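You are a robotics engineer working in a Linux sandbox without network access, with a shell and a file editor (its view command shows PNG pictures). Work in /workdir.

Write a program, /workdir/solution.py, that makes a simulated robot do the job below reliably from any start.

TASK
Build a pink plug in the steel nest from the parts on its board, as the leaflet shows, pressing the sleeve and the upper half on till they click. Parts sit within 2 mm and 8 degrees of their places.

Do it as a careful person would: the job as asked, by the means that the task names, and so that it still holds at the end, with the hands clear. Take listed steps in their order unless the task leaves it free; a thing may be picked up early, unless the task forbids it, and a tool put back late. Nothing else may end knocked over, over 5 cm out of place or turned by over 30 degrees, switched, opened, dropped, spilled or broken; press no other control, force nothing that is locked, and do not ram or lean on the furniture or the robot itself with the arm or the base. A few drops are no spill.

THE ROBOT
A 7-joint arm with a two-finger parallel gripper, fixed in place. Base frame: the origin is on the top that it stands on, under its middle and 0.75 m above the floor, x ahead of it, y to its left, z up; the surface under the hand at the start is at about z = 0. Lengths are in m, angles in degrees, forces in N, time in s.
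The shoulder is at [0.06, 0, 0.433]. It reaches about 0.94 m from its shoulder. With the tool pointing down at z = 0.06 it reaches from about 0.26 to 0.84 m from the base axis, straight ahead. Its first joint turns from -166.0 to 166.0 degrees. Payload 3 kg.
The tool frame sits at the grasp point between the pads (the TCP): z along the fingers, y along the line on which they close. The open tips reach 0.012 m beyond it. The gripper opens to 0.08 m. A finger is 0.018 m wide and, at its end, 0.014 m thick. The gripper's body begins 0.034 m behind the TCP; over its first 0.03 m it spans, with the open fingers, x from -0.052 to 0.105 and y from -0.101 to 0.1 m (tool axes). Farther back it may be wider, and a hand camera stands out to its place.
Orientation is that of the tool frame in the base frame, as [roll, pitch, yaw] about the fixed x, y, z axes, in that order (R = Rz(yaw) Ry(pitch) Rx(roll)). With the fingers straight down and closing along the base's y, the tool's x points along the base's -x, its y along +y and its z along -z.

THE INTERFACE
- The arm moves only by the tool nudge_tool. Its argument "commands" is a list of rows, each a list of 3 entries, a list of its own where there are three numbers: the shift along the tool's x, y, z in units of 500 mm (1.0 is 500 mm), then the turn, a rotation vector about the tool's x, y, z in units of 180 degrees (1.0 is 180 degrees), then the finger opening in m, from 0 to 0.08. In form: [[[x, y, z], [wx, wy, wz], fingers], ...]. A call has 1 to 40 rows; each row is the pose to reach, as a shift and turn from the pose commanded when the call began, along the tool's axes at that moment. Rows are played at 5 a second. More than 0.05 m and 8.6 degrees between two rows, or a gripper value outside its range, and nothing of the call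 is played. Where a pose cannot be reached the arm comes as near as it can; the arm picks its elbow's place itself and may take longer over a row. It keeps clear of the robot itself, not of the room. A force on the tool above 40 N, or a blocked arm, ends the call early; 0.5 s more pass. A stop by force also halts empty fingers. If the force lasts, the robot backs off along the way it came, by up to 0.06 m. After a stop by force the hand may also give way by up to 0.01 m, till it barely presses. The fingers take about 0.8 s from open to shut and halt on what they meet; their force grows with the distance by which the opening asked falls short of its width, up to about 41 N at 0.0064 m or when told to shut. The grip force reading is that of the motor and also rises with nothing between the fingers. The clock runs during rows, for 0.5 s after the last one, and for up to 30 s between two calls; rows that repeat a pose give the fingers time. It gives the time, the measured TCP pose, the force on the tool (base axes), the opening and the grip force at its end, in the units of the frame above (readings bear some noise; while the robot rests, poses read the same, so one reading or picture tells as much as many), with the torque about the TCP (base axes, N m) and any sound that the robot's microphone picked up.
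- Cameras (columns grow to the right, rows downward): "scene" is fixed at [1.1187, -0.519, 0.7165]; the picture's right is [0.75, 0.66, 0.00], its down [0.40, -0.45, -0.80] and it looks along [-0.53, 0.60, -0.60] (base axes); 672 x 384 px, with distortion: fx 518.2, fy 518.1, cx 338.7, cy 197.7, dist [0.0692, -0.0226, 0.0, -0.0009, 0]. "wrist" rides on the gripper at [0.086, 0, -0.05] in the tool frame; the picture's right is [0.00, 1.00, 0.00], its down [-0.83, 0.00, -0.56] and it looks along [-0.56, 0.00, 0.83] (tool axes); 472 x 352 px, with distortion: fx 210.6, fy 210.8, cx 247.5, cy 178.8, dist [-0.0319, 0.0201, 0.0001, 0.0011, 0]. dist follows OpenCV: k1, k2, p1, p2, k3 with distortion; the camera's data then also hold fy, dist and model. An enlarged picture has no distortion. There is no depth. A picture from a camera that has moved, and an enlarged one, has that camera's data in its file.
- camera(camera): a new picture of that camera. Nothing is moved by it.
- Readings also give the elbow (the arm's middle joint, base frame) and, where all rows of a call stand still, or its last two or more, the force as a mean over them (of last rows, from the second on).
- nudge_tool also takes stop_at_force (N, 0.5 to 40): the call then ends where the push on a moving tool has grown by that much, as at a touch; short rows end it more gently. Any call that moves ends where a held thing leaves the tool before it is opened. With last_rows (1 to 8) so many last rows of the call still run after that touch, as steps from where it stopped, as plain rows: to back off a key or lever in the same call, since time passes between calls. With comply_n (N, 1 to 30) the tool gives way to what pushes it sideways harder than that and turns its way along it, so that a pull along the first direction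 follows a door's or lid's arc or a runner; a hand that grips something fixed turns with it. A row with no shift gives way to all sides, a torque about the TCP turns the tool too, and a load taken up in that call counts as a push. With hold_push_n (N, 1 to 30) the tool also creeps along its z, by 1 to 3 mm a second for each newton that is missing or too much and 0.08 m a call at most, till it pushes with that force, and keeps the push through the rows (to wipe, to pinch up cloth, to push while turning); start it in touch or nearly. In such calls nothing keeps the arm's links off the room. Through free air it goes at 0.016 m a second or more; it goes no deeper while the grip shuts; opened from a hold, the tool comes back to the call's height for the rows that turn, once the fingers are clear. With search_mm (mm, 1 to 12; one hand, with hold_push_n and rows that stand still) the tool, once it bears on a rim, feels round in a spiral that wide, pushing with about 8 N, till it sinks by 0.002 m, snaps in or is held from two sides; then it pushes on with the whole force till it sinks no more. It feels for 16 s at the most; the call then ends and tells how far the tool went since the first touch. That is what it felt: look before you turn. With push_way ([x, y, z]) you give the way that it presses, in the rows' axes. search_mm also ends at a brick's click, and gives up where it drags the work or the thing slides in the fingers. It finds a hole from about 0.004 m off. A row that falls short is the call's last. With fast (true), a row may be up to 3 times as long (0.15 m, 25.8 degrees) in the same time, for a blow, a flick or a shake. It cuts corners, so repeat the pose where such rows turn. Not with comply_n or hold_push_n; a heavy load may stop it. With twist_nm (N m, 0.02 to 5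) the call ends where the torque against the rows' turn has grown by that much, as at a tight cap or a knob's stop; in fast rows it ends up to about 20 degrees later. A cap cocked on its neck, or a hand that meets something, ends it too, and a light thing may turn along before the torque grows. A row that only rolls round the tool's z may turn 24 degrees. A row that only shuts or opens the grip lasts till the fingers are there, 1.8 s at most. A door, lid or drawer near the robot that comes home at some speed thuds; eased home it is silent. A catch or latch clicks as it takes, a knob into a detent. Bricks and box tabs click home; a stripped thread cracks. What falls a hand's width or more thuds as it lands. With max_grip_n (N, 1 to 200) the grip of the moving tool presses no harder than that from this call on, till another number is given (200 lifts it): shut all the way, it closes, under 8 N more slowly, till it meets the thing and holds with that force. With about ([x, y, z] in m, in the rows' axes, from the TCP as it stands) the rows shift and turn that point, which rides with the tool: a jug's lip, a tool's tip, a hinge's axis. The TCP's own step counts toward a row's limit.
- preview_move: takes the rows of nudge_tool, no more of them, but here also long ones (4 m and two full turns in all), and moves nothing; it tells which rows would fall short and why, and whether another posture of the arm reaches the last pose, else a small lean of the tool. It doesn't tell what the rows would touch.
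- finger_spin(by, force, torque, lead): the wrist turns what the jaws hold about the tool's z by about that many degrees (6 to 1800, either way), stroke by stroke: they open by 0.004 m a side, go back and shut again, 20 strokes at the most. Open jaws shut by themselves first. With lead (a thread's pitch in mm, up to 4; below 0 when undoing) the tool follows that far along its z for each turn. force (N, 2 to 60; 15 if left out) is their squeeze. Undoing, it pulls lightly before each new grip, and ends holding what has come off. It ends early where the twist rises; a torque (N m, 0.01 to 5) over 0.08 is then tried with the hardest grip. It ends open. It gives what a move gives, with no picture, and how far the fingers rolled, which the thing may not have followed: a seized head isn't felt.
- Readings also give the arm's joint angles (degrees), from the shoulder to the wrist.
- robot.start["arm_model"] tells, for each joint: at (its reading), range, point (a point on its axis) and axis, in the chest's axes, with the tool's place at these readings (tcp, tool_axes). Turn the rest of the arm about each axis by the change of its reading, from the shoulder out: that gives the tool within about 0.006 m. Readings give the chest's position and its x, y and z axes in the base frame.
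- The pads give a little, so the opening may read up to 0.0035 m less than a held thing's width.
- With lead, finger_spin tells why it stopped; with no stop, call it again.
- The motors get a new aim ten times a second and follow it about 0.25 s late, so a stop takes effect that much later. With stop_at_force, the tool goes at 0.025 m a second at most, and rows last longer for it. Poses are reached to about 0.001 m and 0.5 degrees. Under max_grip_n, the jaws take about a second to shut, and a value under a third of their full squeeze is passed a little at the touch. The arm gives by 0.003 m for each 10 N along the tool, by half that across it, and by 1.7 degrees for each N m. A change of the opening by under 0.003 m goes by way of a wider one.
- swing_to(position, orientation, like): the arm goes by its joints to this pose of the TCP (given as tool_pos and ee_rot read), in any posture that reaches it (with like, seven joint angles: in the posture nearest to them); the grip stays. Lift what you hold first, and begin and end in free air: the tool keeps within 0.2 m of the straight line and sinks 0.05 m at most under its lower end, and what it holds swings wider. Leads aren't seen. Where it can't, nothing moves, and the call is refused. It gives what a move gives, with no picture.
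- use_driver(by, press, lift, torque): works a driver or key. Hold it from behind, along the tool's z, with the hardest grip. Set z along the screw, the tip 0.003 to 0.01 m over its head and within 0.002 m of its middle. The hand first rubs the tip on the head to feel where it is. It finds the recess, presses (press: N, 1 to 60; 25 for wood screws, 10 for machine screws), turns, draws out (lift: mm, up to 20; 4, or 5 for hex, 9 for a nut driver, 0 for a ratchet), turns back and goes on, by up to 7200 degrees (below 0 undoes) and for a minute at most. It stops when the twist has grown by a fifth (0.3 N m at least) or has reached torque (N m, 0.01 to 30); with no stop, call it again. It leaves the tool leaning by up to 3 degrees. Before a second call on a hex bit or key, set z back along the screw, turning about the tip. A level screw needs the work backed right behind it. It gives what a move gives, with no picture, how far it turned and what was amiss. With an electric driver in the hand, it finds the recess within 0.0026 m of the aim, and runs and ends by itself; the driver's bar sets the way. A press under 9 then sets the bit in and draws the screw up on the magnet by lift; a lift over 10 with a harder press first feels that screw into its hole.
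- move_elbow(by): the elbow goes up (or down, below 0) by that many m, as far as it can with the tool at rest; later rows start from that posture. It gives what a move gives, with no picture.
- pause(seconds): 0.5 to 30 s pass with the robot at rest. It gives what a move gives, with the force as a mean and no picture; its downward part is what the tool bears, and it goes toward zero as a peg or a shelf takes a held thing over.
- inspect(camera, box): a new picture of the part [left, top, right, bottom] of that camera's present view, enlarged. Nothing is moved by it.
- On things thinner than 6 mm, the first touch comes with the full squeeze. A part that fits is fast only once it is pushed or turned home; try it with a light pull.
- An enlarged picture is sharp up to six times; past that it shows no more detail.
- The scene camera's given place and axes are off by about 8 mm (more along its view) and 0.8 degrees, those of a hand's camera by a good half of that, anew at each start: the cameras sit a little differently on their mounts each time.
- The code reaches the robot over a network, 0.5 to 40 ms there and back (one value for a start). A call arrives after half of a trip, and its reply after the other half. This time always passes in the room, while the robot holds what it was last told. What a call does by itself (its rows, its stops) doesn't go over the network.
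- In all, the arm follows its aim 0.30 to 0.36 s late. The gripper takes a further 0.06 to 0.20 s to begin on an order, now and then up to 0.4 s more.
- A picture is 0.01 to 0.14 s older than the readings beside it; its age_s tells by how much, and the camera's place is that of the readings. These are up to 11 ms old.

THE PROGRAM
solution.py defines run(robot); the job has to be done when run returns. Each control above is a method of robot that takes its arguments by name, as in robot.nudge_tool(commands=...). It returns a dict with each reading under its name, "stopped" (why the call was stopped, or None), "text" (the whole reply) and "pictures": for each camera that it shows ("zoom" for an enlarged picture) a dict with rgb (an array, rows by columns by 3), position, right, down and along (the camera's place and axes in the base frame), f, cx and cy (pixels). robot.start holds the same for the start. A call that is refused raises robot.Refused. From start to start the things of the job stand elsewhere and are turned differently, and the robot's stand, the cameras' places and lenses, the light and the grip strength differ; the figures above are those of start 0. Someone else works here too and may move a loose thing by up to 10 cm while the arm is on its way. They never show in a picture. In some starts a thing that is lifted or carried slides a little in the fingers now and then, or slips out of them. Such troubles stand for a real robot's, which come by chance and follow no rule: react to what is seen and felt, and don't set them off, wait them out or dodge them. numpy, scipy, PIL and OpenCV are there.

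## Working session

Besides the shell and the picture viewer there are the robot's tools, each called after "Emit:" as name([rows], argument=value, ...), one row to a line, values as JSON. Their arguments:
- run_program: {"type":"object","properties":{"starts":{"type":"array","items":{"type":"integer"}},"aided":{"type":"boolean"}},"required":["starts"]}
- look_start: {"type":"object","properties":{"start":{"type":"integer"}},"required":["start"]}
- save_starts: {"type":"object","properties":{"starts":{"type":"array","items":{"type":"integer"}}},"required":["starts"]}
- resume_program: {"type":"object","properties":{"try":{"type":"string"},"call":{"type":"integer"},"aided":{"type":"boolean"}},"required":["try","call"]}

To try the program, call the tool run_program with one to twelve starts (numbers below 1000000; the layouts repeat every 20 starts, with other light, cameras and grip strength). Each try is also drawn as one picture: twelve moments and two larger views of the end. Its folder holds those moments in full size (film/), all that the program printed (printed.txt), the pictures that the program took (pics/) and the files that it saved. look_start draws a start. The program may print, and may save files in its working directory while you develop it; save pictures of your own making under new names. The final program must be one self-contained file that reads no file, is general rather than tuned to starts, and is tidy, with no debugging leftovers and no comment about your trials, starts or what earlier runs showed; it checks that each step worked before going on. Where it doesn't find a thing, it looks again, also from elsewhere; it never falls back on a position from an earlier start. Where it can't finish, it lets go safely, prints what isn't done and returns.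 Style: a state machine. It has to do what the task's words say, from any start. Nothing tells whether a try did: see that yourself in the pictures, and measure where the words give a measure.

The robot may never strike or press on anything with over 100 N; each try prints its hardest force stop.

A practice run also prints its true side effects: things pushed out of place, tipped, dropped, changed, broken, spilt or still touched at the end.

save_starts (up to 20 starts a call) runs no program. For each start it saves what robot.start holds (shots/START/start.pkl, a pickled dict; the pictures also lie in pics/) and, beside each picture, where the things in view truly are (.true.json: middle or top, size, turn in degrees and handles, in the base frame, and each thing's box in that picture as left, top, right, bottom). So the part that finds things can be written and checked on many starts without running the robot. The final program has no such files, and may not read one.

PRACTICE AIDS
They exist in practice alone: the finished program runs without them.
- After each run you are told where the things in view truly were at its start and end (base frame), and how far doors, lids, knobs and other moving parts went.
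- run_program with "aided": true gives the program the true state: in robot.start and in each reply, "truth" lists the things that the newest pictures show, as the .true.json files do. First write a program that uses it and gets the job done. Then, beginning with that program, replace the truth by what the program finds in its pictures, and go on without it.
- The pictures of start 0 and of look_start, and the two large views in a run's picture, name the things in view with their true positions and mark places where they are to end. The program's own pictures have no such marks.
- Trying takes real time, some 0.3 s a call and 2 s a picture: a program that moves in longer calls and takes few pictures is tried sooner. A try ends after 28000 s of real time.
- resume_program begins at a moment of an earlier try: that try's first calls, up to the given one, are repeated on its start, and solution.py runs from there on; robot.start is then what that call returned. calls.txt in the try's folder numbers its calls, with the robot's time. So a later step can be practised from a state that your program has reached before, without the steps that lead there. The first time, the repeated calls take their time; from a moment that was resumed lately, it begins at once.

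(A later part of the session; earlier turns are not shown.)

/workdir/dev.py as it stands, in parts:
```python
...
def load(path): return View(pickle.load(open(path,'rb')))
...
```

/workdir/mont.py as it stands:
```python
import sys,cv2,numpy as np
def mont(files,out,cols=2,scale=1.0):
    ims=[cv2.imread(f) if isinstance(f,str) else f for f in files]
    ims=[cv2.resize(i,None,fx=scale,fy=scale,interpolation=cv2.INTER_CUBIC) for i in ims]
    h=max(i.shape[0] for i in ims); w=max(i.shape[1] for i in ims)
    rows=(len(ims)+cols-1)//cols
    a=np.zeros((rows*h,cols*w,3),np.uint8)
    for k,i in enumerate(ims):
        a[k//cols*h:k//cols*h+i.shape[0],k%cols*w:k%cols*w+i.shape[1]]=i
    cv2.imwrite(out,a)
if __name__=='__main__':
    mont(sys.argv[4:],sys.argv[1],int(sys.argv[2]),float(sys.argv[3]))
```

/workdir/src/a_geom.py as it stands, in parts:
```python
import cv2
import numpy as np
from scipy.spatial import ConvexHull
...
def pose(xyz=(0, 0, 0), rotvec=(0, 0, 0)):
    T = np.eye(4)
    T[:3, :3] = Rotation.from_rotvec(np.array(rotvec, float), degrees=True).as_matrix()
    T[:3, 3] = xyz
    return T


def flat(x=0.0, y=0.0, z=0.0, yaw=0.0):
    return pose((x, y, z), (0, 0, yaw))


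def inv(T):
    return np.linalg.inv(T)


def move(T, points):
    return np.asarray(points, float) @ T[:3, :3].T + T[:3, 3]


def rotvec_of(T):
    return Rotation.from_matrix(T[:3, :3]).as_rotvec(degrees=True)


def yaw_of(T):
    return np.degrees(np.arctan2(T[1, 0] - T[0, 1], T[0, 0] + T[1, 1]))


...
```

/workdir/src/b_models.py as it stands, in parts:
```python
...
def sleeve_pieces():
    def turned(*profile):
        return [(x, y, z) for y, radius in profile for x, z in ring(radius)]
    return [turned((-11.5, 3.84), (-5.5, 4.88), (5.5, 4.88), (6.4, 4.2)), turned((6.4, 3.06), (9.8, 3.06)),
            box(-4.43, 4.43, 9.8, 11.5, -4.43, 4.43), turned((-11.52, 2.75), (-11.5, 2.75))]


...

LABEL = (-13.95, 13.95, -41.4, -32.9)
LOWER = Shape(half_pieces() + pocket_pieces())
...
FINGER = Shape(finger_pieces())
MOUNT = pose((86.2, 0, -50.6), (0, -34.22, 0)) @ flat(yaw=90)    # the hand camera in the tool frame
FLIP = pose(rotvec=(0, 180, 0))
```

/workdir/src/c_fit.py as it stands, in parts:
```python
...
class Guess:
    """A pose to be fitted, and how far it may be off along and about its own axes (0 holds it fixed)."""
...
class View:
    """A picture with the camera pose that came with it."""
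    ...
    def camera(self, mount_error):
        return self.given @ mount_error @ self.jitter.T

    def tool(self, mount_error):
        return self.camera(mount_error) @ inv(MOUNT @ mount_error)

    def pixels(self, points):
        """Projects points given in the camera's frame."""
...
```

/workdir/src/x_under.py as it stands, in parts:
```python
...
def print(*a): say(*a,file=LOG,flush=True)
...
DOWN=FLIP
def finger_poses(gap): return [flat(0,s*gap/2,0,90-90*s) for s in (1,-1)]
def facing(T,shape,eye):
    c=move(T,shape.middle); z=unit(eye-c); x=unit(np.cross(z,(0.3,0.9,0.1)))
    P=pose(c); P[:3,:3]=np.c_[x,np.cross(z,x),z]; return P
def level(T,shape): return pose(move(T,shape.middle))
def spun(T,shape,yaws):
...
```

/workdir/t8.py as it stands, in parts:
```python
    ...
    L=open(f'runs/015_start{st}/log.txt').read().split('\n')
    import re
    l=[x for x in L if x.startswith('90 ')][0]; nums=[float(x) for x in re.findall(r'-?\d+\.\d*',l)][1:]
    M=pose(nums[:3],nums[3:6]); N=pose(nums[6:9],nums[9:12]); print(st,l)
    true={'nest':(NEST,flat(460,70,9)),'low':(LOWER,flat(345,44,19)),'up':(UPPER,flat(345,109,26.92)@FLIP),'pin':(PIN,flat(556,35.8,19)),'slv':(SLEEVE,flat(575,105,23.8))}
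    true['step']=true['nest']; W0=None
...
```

```bash
cd /workdir && python3 - <<'EOF'
import pickle,json,numpy as np
s=pickle.load(open('shots/0/start.pkl','rb'))
for j in s['arm_model']['joints'] if 'joints' in s['arm_model'] else s['arm_model'].items(): print(j)
import glob
for k in range(20):
    fs=glob.glob(f'shots/{k}/pics/*scene*.true.json')
    t=json.load(open(fs[0]))
    t=t if isinstance(t,list) else t.get('things',t)
    n=[x for x in t if x['name']=='plug work board'][0]
    l=[x for x in t if 'leaflet' in x['name']]
    a=np.radians(n['yaw']); R=np.array([[np.cos(a),np.sin(a)],[-np.sin(a),np.cos(a)]])
    for x in l: print(k,n['centre'],n['yaw'],(R@(np.array(x['centre'][:2])-n['centre'][:2])).round(3),x['centre'][2],x['yaw']-n['yaw'],x['size'],x.get('tilt'))
    if not l: print(k,n['centre'],n['yaw'],'no leaflet')
EOF
```

```text
('at', [40.52, -5.39, -53.25, 151.07, -8.06, 32.44, -5.79])
('range', [[-164.0, 164.0], [-99.0, 99.0], [-164.0, 164.0], [6.0, 174.0], [-164.0, 164.0], [-33.0, 179.0], [-209.0, 119.0]])
('point', [[0.06, 0.0, 0.0], [0.06, 0.0, 0.0], [0.0374, -0.0193, 0.3146], [0.1177, -0.0376, 0.3193], [0.39, -0.0768, 0.0389], [0.39, -0.0768, 0.0389], [0.4775, -0.0857, -0.0681]])
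('axis', [[0.0, 0.0, 1.0], [-0.6497, 0.7602, 0.0], [-0.0715, -0.0611, 0.9956], [0.2177, 0.9731, 0.0753], [0.5334, -0.054, -0.8441], [0.1009, 0.9949, 0.0001], [-0.0003, 0.0001, -1.0]])
('slides', [False, False, False, False, False, False, False])
('tcp', [0.4775, -0.0857, -0.1681])
('tool_axes', [[-1.0, 0.0001, 0.0003], [0.0001, 1.0, 0.0001], [-0.0003, 0.0001, -1.0]])
0 [0.46, 0.07, 0.011] 0.0 no leafletTraceback (most recent call last):
  File "<stdin>", line 9, in <module>
IndexError: list index out of range
```

```bash
cd /workdir && python3 mont.py v.png 3 0.55 runs/013_start8/o006_low.jpg runs/013_start8/o01[2-3]_pin.jpg $(ls runs/013_start8/o*_slv.jpg | head -1) $(ls runs/013_start8/o*_up.jpg | head -1) $(ls runs/013_start8/o*_slv_al.jpg | head -1); ls runs/013_start8/*.jpg | tr '\n' ' '
```

```text
runs/013_start8/o001_nest.jpg runs/013_start8/o002_fing.jpg runs/013_start8/o003_nest.jpg runs/013_start8/o004_nest.jpg runs/013_start8/o005_nest.jpg runs/013_start8/o006_low.jpg runs/013_start8/o007_low.jpg runs/013_start8/o008_low_held.jpg runs/013_start8/o009_low_al.jpg runs/013_start8/o010_low_al.jpg runs/013_start8/o011_low_al.jpg runs/013_start8/o012_low_al.jpg runs/013_start8/o013_low.jpg runs/013_start8/o014_pin.jpg runs/013_start8/o015_pin.jpg runs/013_start8/o016_pin_held.jpg runs/013_start8/o017_pin_al.jpg runs/013_start8/o018_pin_al.jpg runs/013_start8/o019_pin.jpg runs/013_start8/o020_pin.jpg runs/013_start8/o021_pin.jpg runs/013_start8/o022_pin_held.jpg runs/013_start8/o023_pin_al.jpg runs/013_start8/o024_pin_al.jpg runs/013_start8/o025_pin_al.jpg runs/013_start8/o026_pin_al.jpg runs/013_start8/o027_pin.jpg runs/013_start8/o028_slv.jpg runs/013_start8/o029_slv.jpg runs/013_start8/o030_slv_held.jpg runs/013_start8/o031_slv_al.jpg runs/013_start8/o032_slv_al.jpg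 runs/013_start8/o033_slv.jpg runs/013_start8/o034_up.jpg runs/013_start8/o035_up.jpg runs/013_start8/o036_up_held.jpg runs/013_start8/o037_up_al.jpg runs/013_start8/o038_up_al.jpg runs/013_start8/o039_up_al.jpg runs/013_start8/o040_up_al.jpg runs/013_start8/o041_up.jpg runs/013_start8/o042_up.jpg [ WARN:0@0.011] global loadsave.cpp:275 findDecoder imread_('runs/013_start8/o01[2-3]_pin.jpg'): can't open/read file: check file path/integrity
Traceback (most recent call last):
  File "/workdir/mont.py", line 12, in <module>
    mont(sys.argv[4:],sys.argv[1],int(sys.argv[2]),float(sys.argv[3]))
    ~~~~^^^^^^^^^^^^^^^^^^^^^^^^^^^^^^^^^^^^^^^^^^^^^^^^^^^^^^^^^^^^^^
  File "/workdir/mont.py", line 4, in mont
    ims=[cv2.resize(i,None,fx=scale,fy=scale,interpolation=cv2.INTER_CUBIC) for i in ims]
         ~~~~~~~~~~^^^^^^^^^^^^^^^^^^^^^^^^^^^^^^^^^^^^^^^^^^^^^^^^^^^^^^^^
cv2.error: OpenCV(4.12.0) /io/opencv/modules/imgproc/src/resize.cpp:4208: error: (-215:Assertion failed) !ssize.empty() in function 'resize'
```

```bash
cd /workdir && ls shots/1 shots/1/pics 2>/dev/null; python3 - <<'EOF'
import pickle,json,numpy as np,glob
for k in range(20):
    t=[]
    for f in glob.glob(f'shots/{k}/**/*.true.json',recursive=True):
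        x=json.load(open(f)); t+= x if isinstance(x,list) else x.get('things',x)
    n=[x for x in t if x['name']=='plug work board']
    if not n: print(k,'none',len(t)); continue
    n=n[0]
    l=[x for x in t if 'leaflet' in x['name']][:1]
    a=np.radians(n['yaw']); R=np.array([[np.cos(a),np.sin(a)],[-np.sin(a),np.cos(a)]])
    for x in l: print(k,n['centre'],n['yaw'],(R@(np.array(x['centre'][:2])-n['centre'][:2])).round(3),x['centre'][2],x['yaw']-n['yaw'],x['size'],x.get('tilt'))
    if not l: print(k,n['centre'],n['yaw'],'no leaflet')
EOF
cd runs/013_start8; python3 ../../mont.py ../../v.png 3 0.55 o006_low.jpg o014_pin.jpg o028_slv.jpg o034_up.jpg o031_slv_al.jpg o027_pin.jpg
```

```text
shots/1:
pics
start.pkl

shots/1/pics:
000_scene.json
000_scene.png
000_scene.true.json
000_wrist.json
000_wrist.png
000_wrist.true.json
0 [0.46, 0.07, 0.011] 0.0 no leaflet
1 none 12
2 [0.41, 0.02, 0.011] 0.0 [0.394 0.001] 0.133 1.0 [0.42, 0.193, 0.265] 0
3 [0.34, -0.24, 0.011] -45.0 [0.391 0.064] 0.133 3.0 [0.42, 0.193, 0.265] 0
4 [0.46, 0.07, 0.011] 0.0 no leaflet
5 [0.46, 0.07, 0.011] 0.0 no leaflet
6 [0.46, 0.07, 0.011] 0.0 no leaflet
7 [0.46, 0.07, 0.011] 0.0 no leaflet
8 [0.46, 0.07, 0.011] 0.0 no leaflet
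9 none 32
10 [0.34, -0.24, 0.011] -45.0 no leaflet
11 [0.269, -0.24, 0.011] -45.0 [0.402 0.054] 0.133 -4.0 [0.42, 0.193, 0.265] 0
12 [0.276, 0.375, 0.011] 45.0 [ 0.402 -0.011] 0.133 7.0 [0.42, 0.193, 0.265] 0
13 none 32
14 [0.46, 0.02, 0.011] 0.0 no leaflet
15 [0.46, 0.07, 0.011] 0.0 no leaflet
16 [0.46, 0.07, 0.011] 0.0 no leaflet
17 [0.46, 0.07, 0.011] 0.0 no leaflet
18 [0.46, 0.07, 0.011] 0.0 no leaflet
19 [0.46, 0.02, 0.011] 0.0 [0.397 0.067] 0.133 4.0 [0.42, 0.193, 0.265] 0
```

View /workdir/v.png

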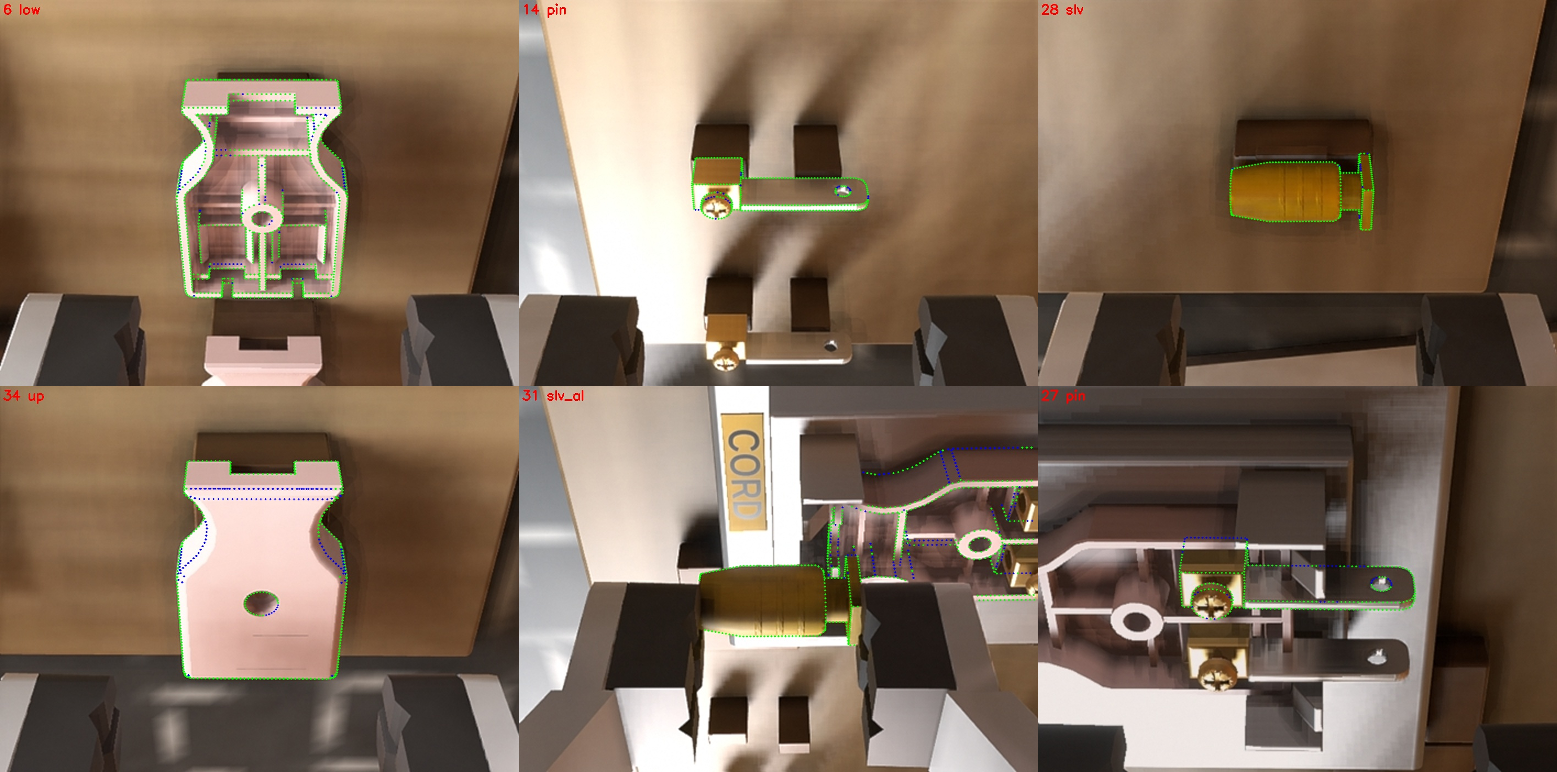

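```bash
cd /workdir && cp src/d_arm.py src/old_d_arm.py && cat > src/d_arm.py <<'EOF'
# ---------------------------------------------------------------- the arm and its hand camera


class Trouble(Exception):
    """A step did not work."""


def heading(T):
    """The hand's yaw against the direction from the robot to it, within the range that the wrist has."""
    return (yaw_of(T @ FLIP) - np.degrees(np.arctan2(T[1, 3], T[0, 3])) + 150) % 360 - 150


def between(start, end, step):
    """Poses on the straight way to the end, near enough to each other to be rows."""
    shift, turn = end[:3, 3] - start[:3, 3], rotvec_of(end @ inv(start))
    count = int(np.ceil(max(np.linalg.norm(shift) / step, np.linalg.norm(turn) / 8, 1)))
    return [pose(s * shift) @ turned(start, s * turn) for s in np.arange(1, count + 1) / count]


def route(start, targets):
    """The targets, with a waypoint added where the wrist has to turn the long way round."""
    poses = [start]
    for end in targets:
        turn = heading(end) - heading(poses[-1])
        if abs(turn) > 120 and np.linalg.norm(rotvec_of(end @ inv(poses[-1]))) > 10:
            poses.append(pose((end - poses[-1])[:3, 3] / 2) @ turned(poses[-1], (0, 0, turn / 2)))
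        poses.append(end)
    return poses[1:]


class Arm:
    """Moves the tool to poses in the base frame and takes enlarged pictures with the hand camera."""

    def __init__(self, robot):
        self.robot = robot
        self.lens = View(robot.start["pictures"]["wrist"])
        self.mount = Guess(np.eye(4), (5, 5, 5, 0.6, 0.6, 0.6))
        self.opening = 80.0
        self.offsets = []
        self.clicked = False
        self.read(robot.start)
        self.aim, self.doubt = self.T, 0.1

    def read(self, reply):
        self.reading = pose(1000 * np.array(reply["tool_pos"]))
        self.reading[:3, :3] = Rotation.from_euler("xyz", reply["ee_rot"], degrees=True).as_matrix()
        self.gap = 1000 * reply["finger_gap"]
        self.force = np.array(reply.get("mean force", reply["ft_force"]))
        for sound in re.findall("snap|click|pop", str(reply.get("heard"))):
            self.clicked = sound != "pop"

    @property
    def T(self):
        """The tool's pose, in the frame that the hand camera's places are given in."""
        return pose(np.mean(self.offsets[-12:], 0) if self.offsets else (0, 0, 0)) @ self.reading

    @property
    def M(self):
        """How the hand camera sits on its mount."""
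        return self.mount.T

    def rows(self, poses):
        steps = [inv(self.aim) @ T for T in poses]
        return [[list(T[:3, 3] / 500), list(rotvec_of(T) / 180), self.opening / 1000] for T in steps]

    def reaches(self, *targets):
        return not self.robot.preview_move(commands=self.rows(route(self.aim, targets))).get("would fall short")

    def play(self, poses, soft=True, **options):
        """Plays rows and tells why they were stopped, if they were. Soft rows give way to a sideways push.
        The arm lands within a millimetre of its aim, so the aim is filtered from the readings."""
        if soft:
            options["comply_n"] = 8
        way = inv(self.aim) @ poses[-1]
        reply = self.robot.nudge_tool(commands=self.rows(poses), **options)
        self.read(reply)
        self.aim = poses[-1].copy()
        self.doubt += 1e-4 * (way[:3, 3] @ way[:3, 3] + np.sum(rotvec_of(way) ** 2)) + 0.003
        miss = inv(self.aim) @ self.T
        if reply["stopped"]:
            self.aim, self.doubt = self.T, 0.3
        elif np.linalg.norm(self.force) < 1.5:
            if np.linalg.norm(miss[:3, 3]) > (3 if soft else 9):
                self.aim, self.doubt = self.T, 10.0
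            else:
                gain = self.doubt / (self.doubt + (0.1 if soft else 3.0))
                self.aim = self.aim @ pose(gain * miss[:3, 3], gain * rotvec_of(miss))
                self.doubt *= 1 - gain
        return reply["stopped"]

    def go(self, *targets, step=30.0, **options):
        """Moves through free air."""
        poses = [self.aim]
        for target in route(self.aim, targets):
            poses += between(poses[-1], target, step)
        for first in range(1, len(poses), 38):
            rows = poses[first:first + 38]
            stopped = self.play(rows + rows[-1:] * 2, **options)
            if stopped or np.linalg.norm((self.T - rows[-1])[:3, 3]) > 12:
                raise Trouble(stopped or "the arm fell short")

    def feel(self, target, step, force):
        """Moves toward the target till the tool meets something."""
        self.play(between(self.aim, target, step) + [target] * 2, stop_at_force=force)

    def settle(self, target, slack):
        """Comes down on the target again and again, till the tool rests within the slack along its own axes."""
        for attempt in range(10):
            hop = pose(move(flat(yaw=137 * attempt), (0.8, 0, 4)))
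            self.play([hop @ target, raised(target, 2), target, target] if attempt else [target] * 3)
            if (np.abs(inv(target) @ self.T)[:3, 3] < slack).all():
                break

    def grip(self, opening, **options):
        self.opening = float(opening)
        self.play([self.aim] * 3, **options)

    def look(self, point, radius):
        """An enlarged picture of the ball with this radius round the point."""
        seen = move(inv(self.T @ MOUNT @ self.M), point)
        size = self.lens.size
        half = size / 2 * np.clip(2 * radius * self.lens.focal[0] / max(seen[2], 1) / size[1], 1 / 6, 0.98)
        middle = np.clip(self.lens.pixels(seen), half, size - half)
        box = [int(round(v)) for v in (*(middle - half), *(middle + half))]
        view = View(self.robot.inspect(camera="wrist", box=box)["pictures"]["zoom"])
        self.offsets.append((view.given @ inv(MOUNT))[:3, 3] - self.reading[:3, 3])
        return view

    def fingers(self, view):
        """The fingers as hiders in a view."""
        return [(FINGER, view.tool(self.M) @ F) for F in finger_poses(self.gap)]
EOF
python3 - <<'EOF'
import re
p='/workdir/src/a_geom.py'; s=open(p).read()
s=s.replace("import cv2\n","import re\n\nimport cv2\n",1)
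s=s.replace('''def rotvec_of(T):''','''def raised(T, height):
    return pose((0, 0, height)) @ T


def turned(T, rotvec, about=(0, 0, 0)):
    """The pose after a turn about the fixed axes, round a point that rides with it."""
    centre = move(T, about)
    return pose(centre, rotvec) @ pose(-centre) @ T


def rotvec_of(T):''')
open(p,'w').write(s)
p='/workdir/src/b_models.py'; s=open(p).read()
s=s.replace("def turned(*profile)","def lathed(*profile)").replace("[turned((-11.5, 3.84)","[lathed((-11.5, 3.84)").replace("turned((6.4","lathed((6.4").replace("turned((-11.52","lathed((-11.52")
s=s.replace('''LABEL = (''','''def finger_poses(gap):
    return [flat(0, side * gap / 2, 0, 90 - 90 * side) for side in (1, -1)]


LABEL = (''')
open(p,'w').write(s)
EOF
cat > src/x_board.py <<'EOF'
EOF
ls runs/013_start8/pics/*.json | tail -12; python3 - <<'EOF'
import json
print(json.load(open('/workdir/runs/013_start8/pics/002_zoom.json')))
EOF
grep -n "nest\b\|mount" runs/013_start8/log.txt | head -8; ls runs/008_start0 runs/004_start0 runs/003_start0| tr '\n' ' '
```

```text
runs/013_start8/pics/162_zoom.json
runs/013_start8/pics/166_zoom.json
runs/013_start8/pics/174_zoom.json
runs/013_start8/pics/176_zoom.json
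runs/013_start8/pics/178_zoom.json
runs/013_start8/pics/185_zoom.json
runs/013_start8/pics/187_zoom.json
runs/013_start8/pics/198_zoom.json
runs/013_start8/pics/207_zoom.json
runs/013_start8/pics/223_zoom.json
runs/013_start8/pics/238_zoom.json
runs/013_start8/pics/250_zoom.json
{'position': [0.3747, 0.0691, 0.3562], 'right': [-0.0001, 1.0, 0.0003], 'down': [0.8258, -0.0001, 0.5639], 'along': [0.5639, 0.0003, -0.8258], 'f': 582.7, 'cx': 238.0, 'cy': 391.5, 'age_s': 0.049}
6:   TRUTH 0 0.0 ('steel plug nest', (0.46, 0.07, 0.027), 0.0, 0)
9:nest [463.68  72.87   7.03   0.03  -0.03   0.19] 0.8444647758462946
11:mount [-0.72  0.68 -2.39  0.5  -0.21 -0.05] 0.9119850187265918
12:0 0.37 mount [-0.63  0.75 -2.41  0.55 -0.26 -0.03] nest [459.7   70.14   9.08   0.06  -0.06   0.11] 0.9
13:-90 0.39 mount [-0.53  0.59 -2.33  0.44 -0.28  0.05] nest [459.77  70.32   9.02   0.09  -0.17   0.06] 0.92
14:90 0.37 mount [-0.4   0.69 -2.3   0.49 -0.35  0.06] nest [459.74  70.25   8.91   0.12  -0.13   0.03] 0.89
runs/003_start0: calls.txt f_a.pkl f_a.png f_b.pkl f_b.png f_b2.pkl f_b2.png f_c.pkl f_c.png f_d.pkl f_d.png f_d2.pkl f_d2.png f_w.pkl f_w.png f_w0.pkl f_w0.png film film.png low_-90_obl.pkl low_-90_obl.png low_-90_top.pkl low_-90_top.png low_0_obl.pkl low_0_obl.png low_0_top.pkl low_0_top.png low_180_obl.pkl low_180_obl.png low_90_obl.pkl low_90_obl.png low_90_top.pkl low_90_top.png nest_-90_obl.pkl nest_-90_obl.png nest_-90_top.pkl nest_-90_top.png nest_0_obl.pkl nest_0_obl.png nest_0_top.pkl nest_0_top.png nest_180_obl.pkl nest_180_obl.png nest_180_top.pkl nest_180_top.png nest_90_obl.pkl nest_90_obl.png nest_90_top.pkl nest_90_top.png pics pin_0_obl.pkl pin_0_obl.png pin_180_obl.pkl pin_180_obl.png pin_180_top.pkl pin_180_top.png pin_90_obl.pkl pin_90_obl.png printed.txt slv_0_obl.pkl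 slv_0_obl.png slv_180_obl.pkl slv_180_obl.png slv_180_top.pkl slv_180_top.png solution.py up_-90_obl.pkl up_-90_obl.png up_-90_top.pkl up_-90_top.png up_0_obl.pkl up_0_obl.png up_0_top.pkl up_0_top.png up_180_obl.pkl up_180_obl.png up_90_obl.pkl up_90_obl.png up_90_top.pkl up_90_top.png  runs/004_start0: board_0.pkl board_0.png board_180.pkl board_180.png board_90.pkl board_90.png calls.txt film film.png fin_0_1.pkl fin_0_1.png fin_12_1.pkl fin_12_1.png fin_30_-1.pkl fin_30_-1.png fin_30_1.pkl fin_30_1.png fin_50_-1.pkl fin_50_-1.png fin_50_1.pkl fin_50_1.png fin_80_-1.pkl fin_80_-1.png fin_80_1.pkl fin_80_1.png low_-90_tilt.pkl low_-90_tilt.png low_45_tilt.pkl low_45_tilt.png low_90_tilt.pkl low_90_tilt.png nest_-45_far.pkl nest_-45_far.png nest_-45_tilt.pkl nest_-45_tilt.png nest_-90_far.pkl nest_-90_far.png nest_-90_tilt.pkl nest_-90_tilt.png nest_0_far.pkl nest_0_far.png nest_0_tilt.pkl nest_0_tilt.png nest_135_far.pkl nest_135_far.png nest_135_tilt.pkl nest_135_tilt.png nest_180_far.pkl nest_180_far.png nest_180_tilt.pkl nest_180_tilt.png nest_180_up.pkl nest_180_up.png nest_45_far.pkl nest_45_far.png nest_45_tilt.pkl nest_45_tilt.png nest_90_far.pkl nest_90_far.png nest_90_tilt.pkl nest_90_tilt.png pics pin_-90_tilt.pkl pin_-90_tilt.png pin_0_tilt.pkl pin_0_tilt.png pin_45_tilt.pkl pin_45_tilt.png pin_90_tilt.pkl pin_90_tilt.png printed.txt slv_-90_tilt.pkl slv_-90_tilt.png slv_0_tilt.pkl slv_0_tilt.png slv_90_tilt.pkl slv_90_tilt.png solution.py touch0.pkl touch0.png touch1.pkl touch1.png up_-90_tilt.pkl up_-90_tilt.png up_45_tilt.pkl up_45_tilt.png up_90_tilt.pkl up_90_tilt.png  runs/008_start0: calls.txt film film.png pics printed.txt solution.py 
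```

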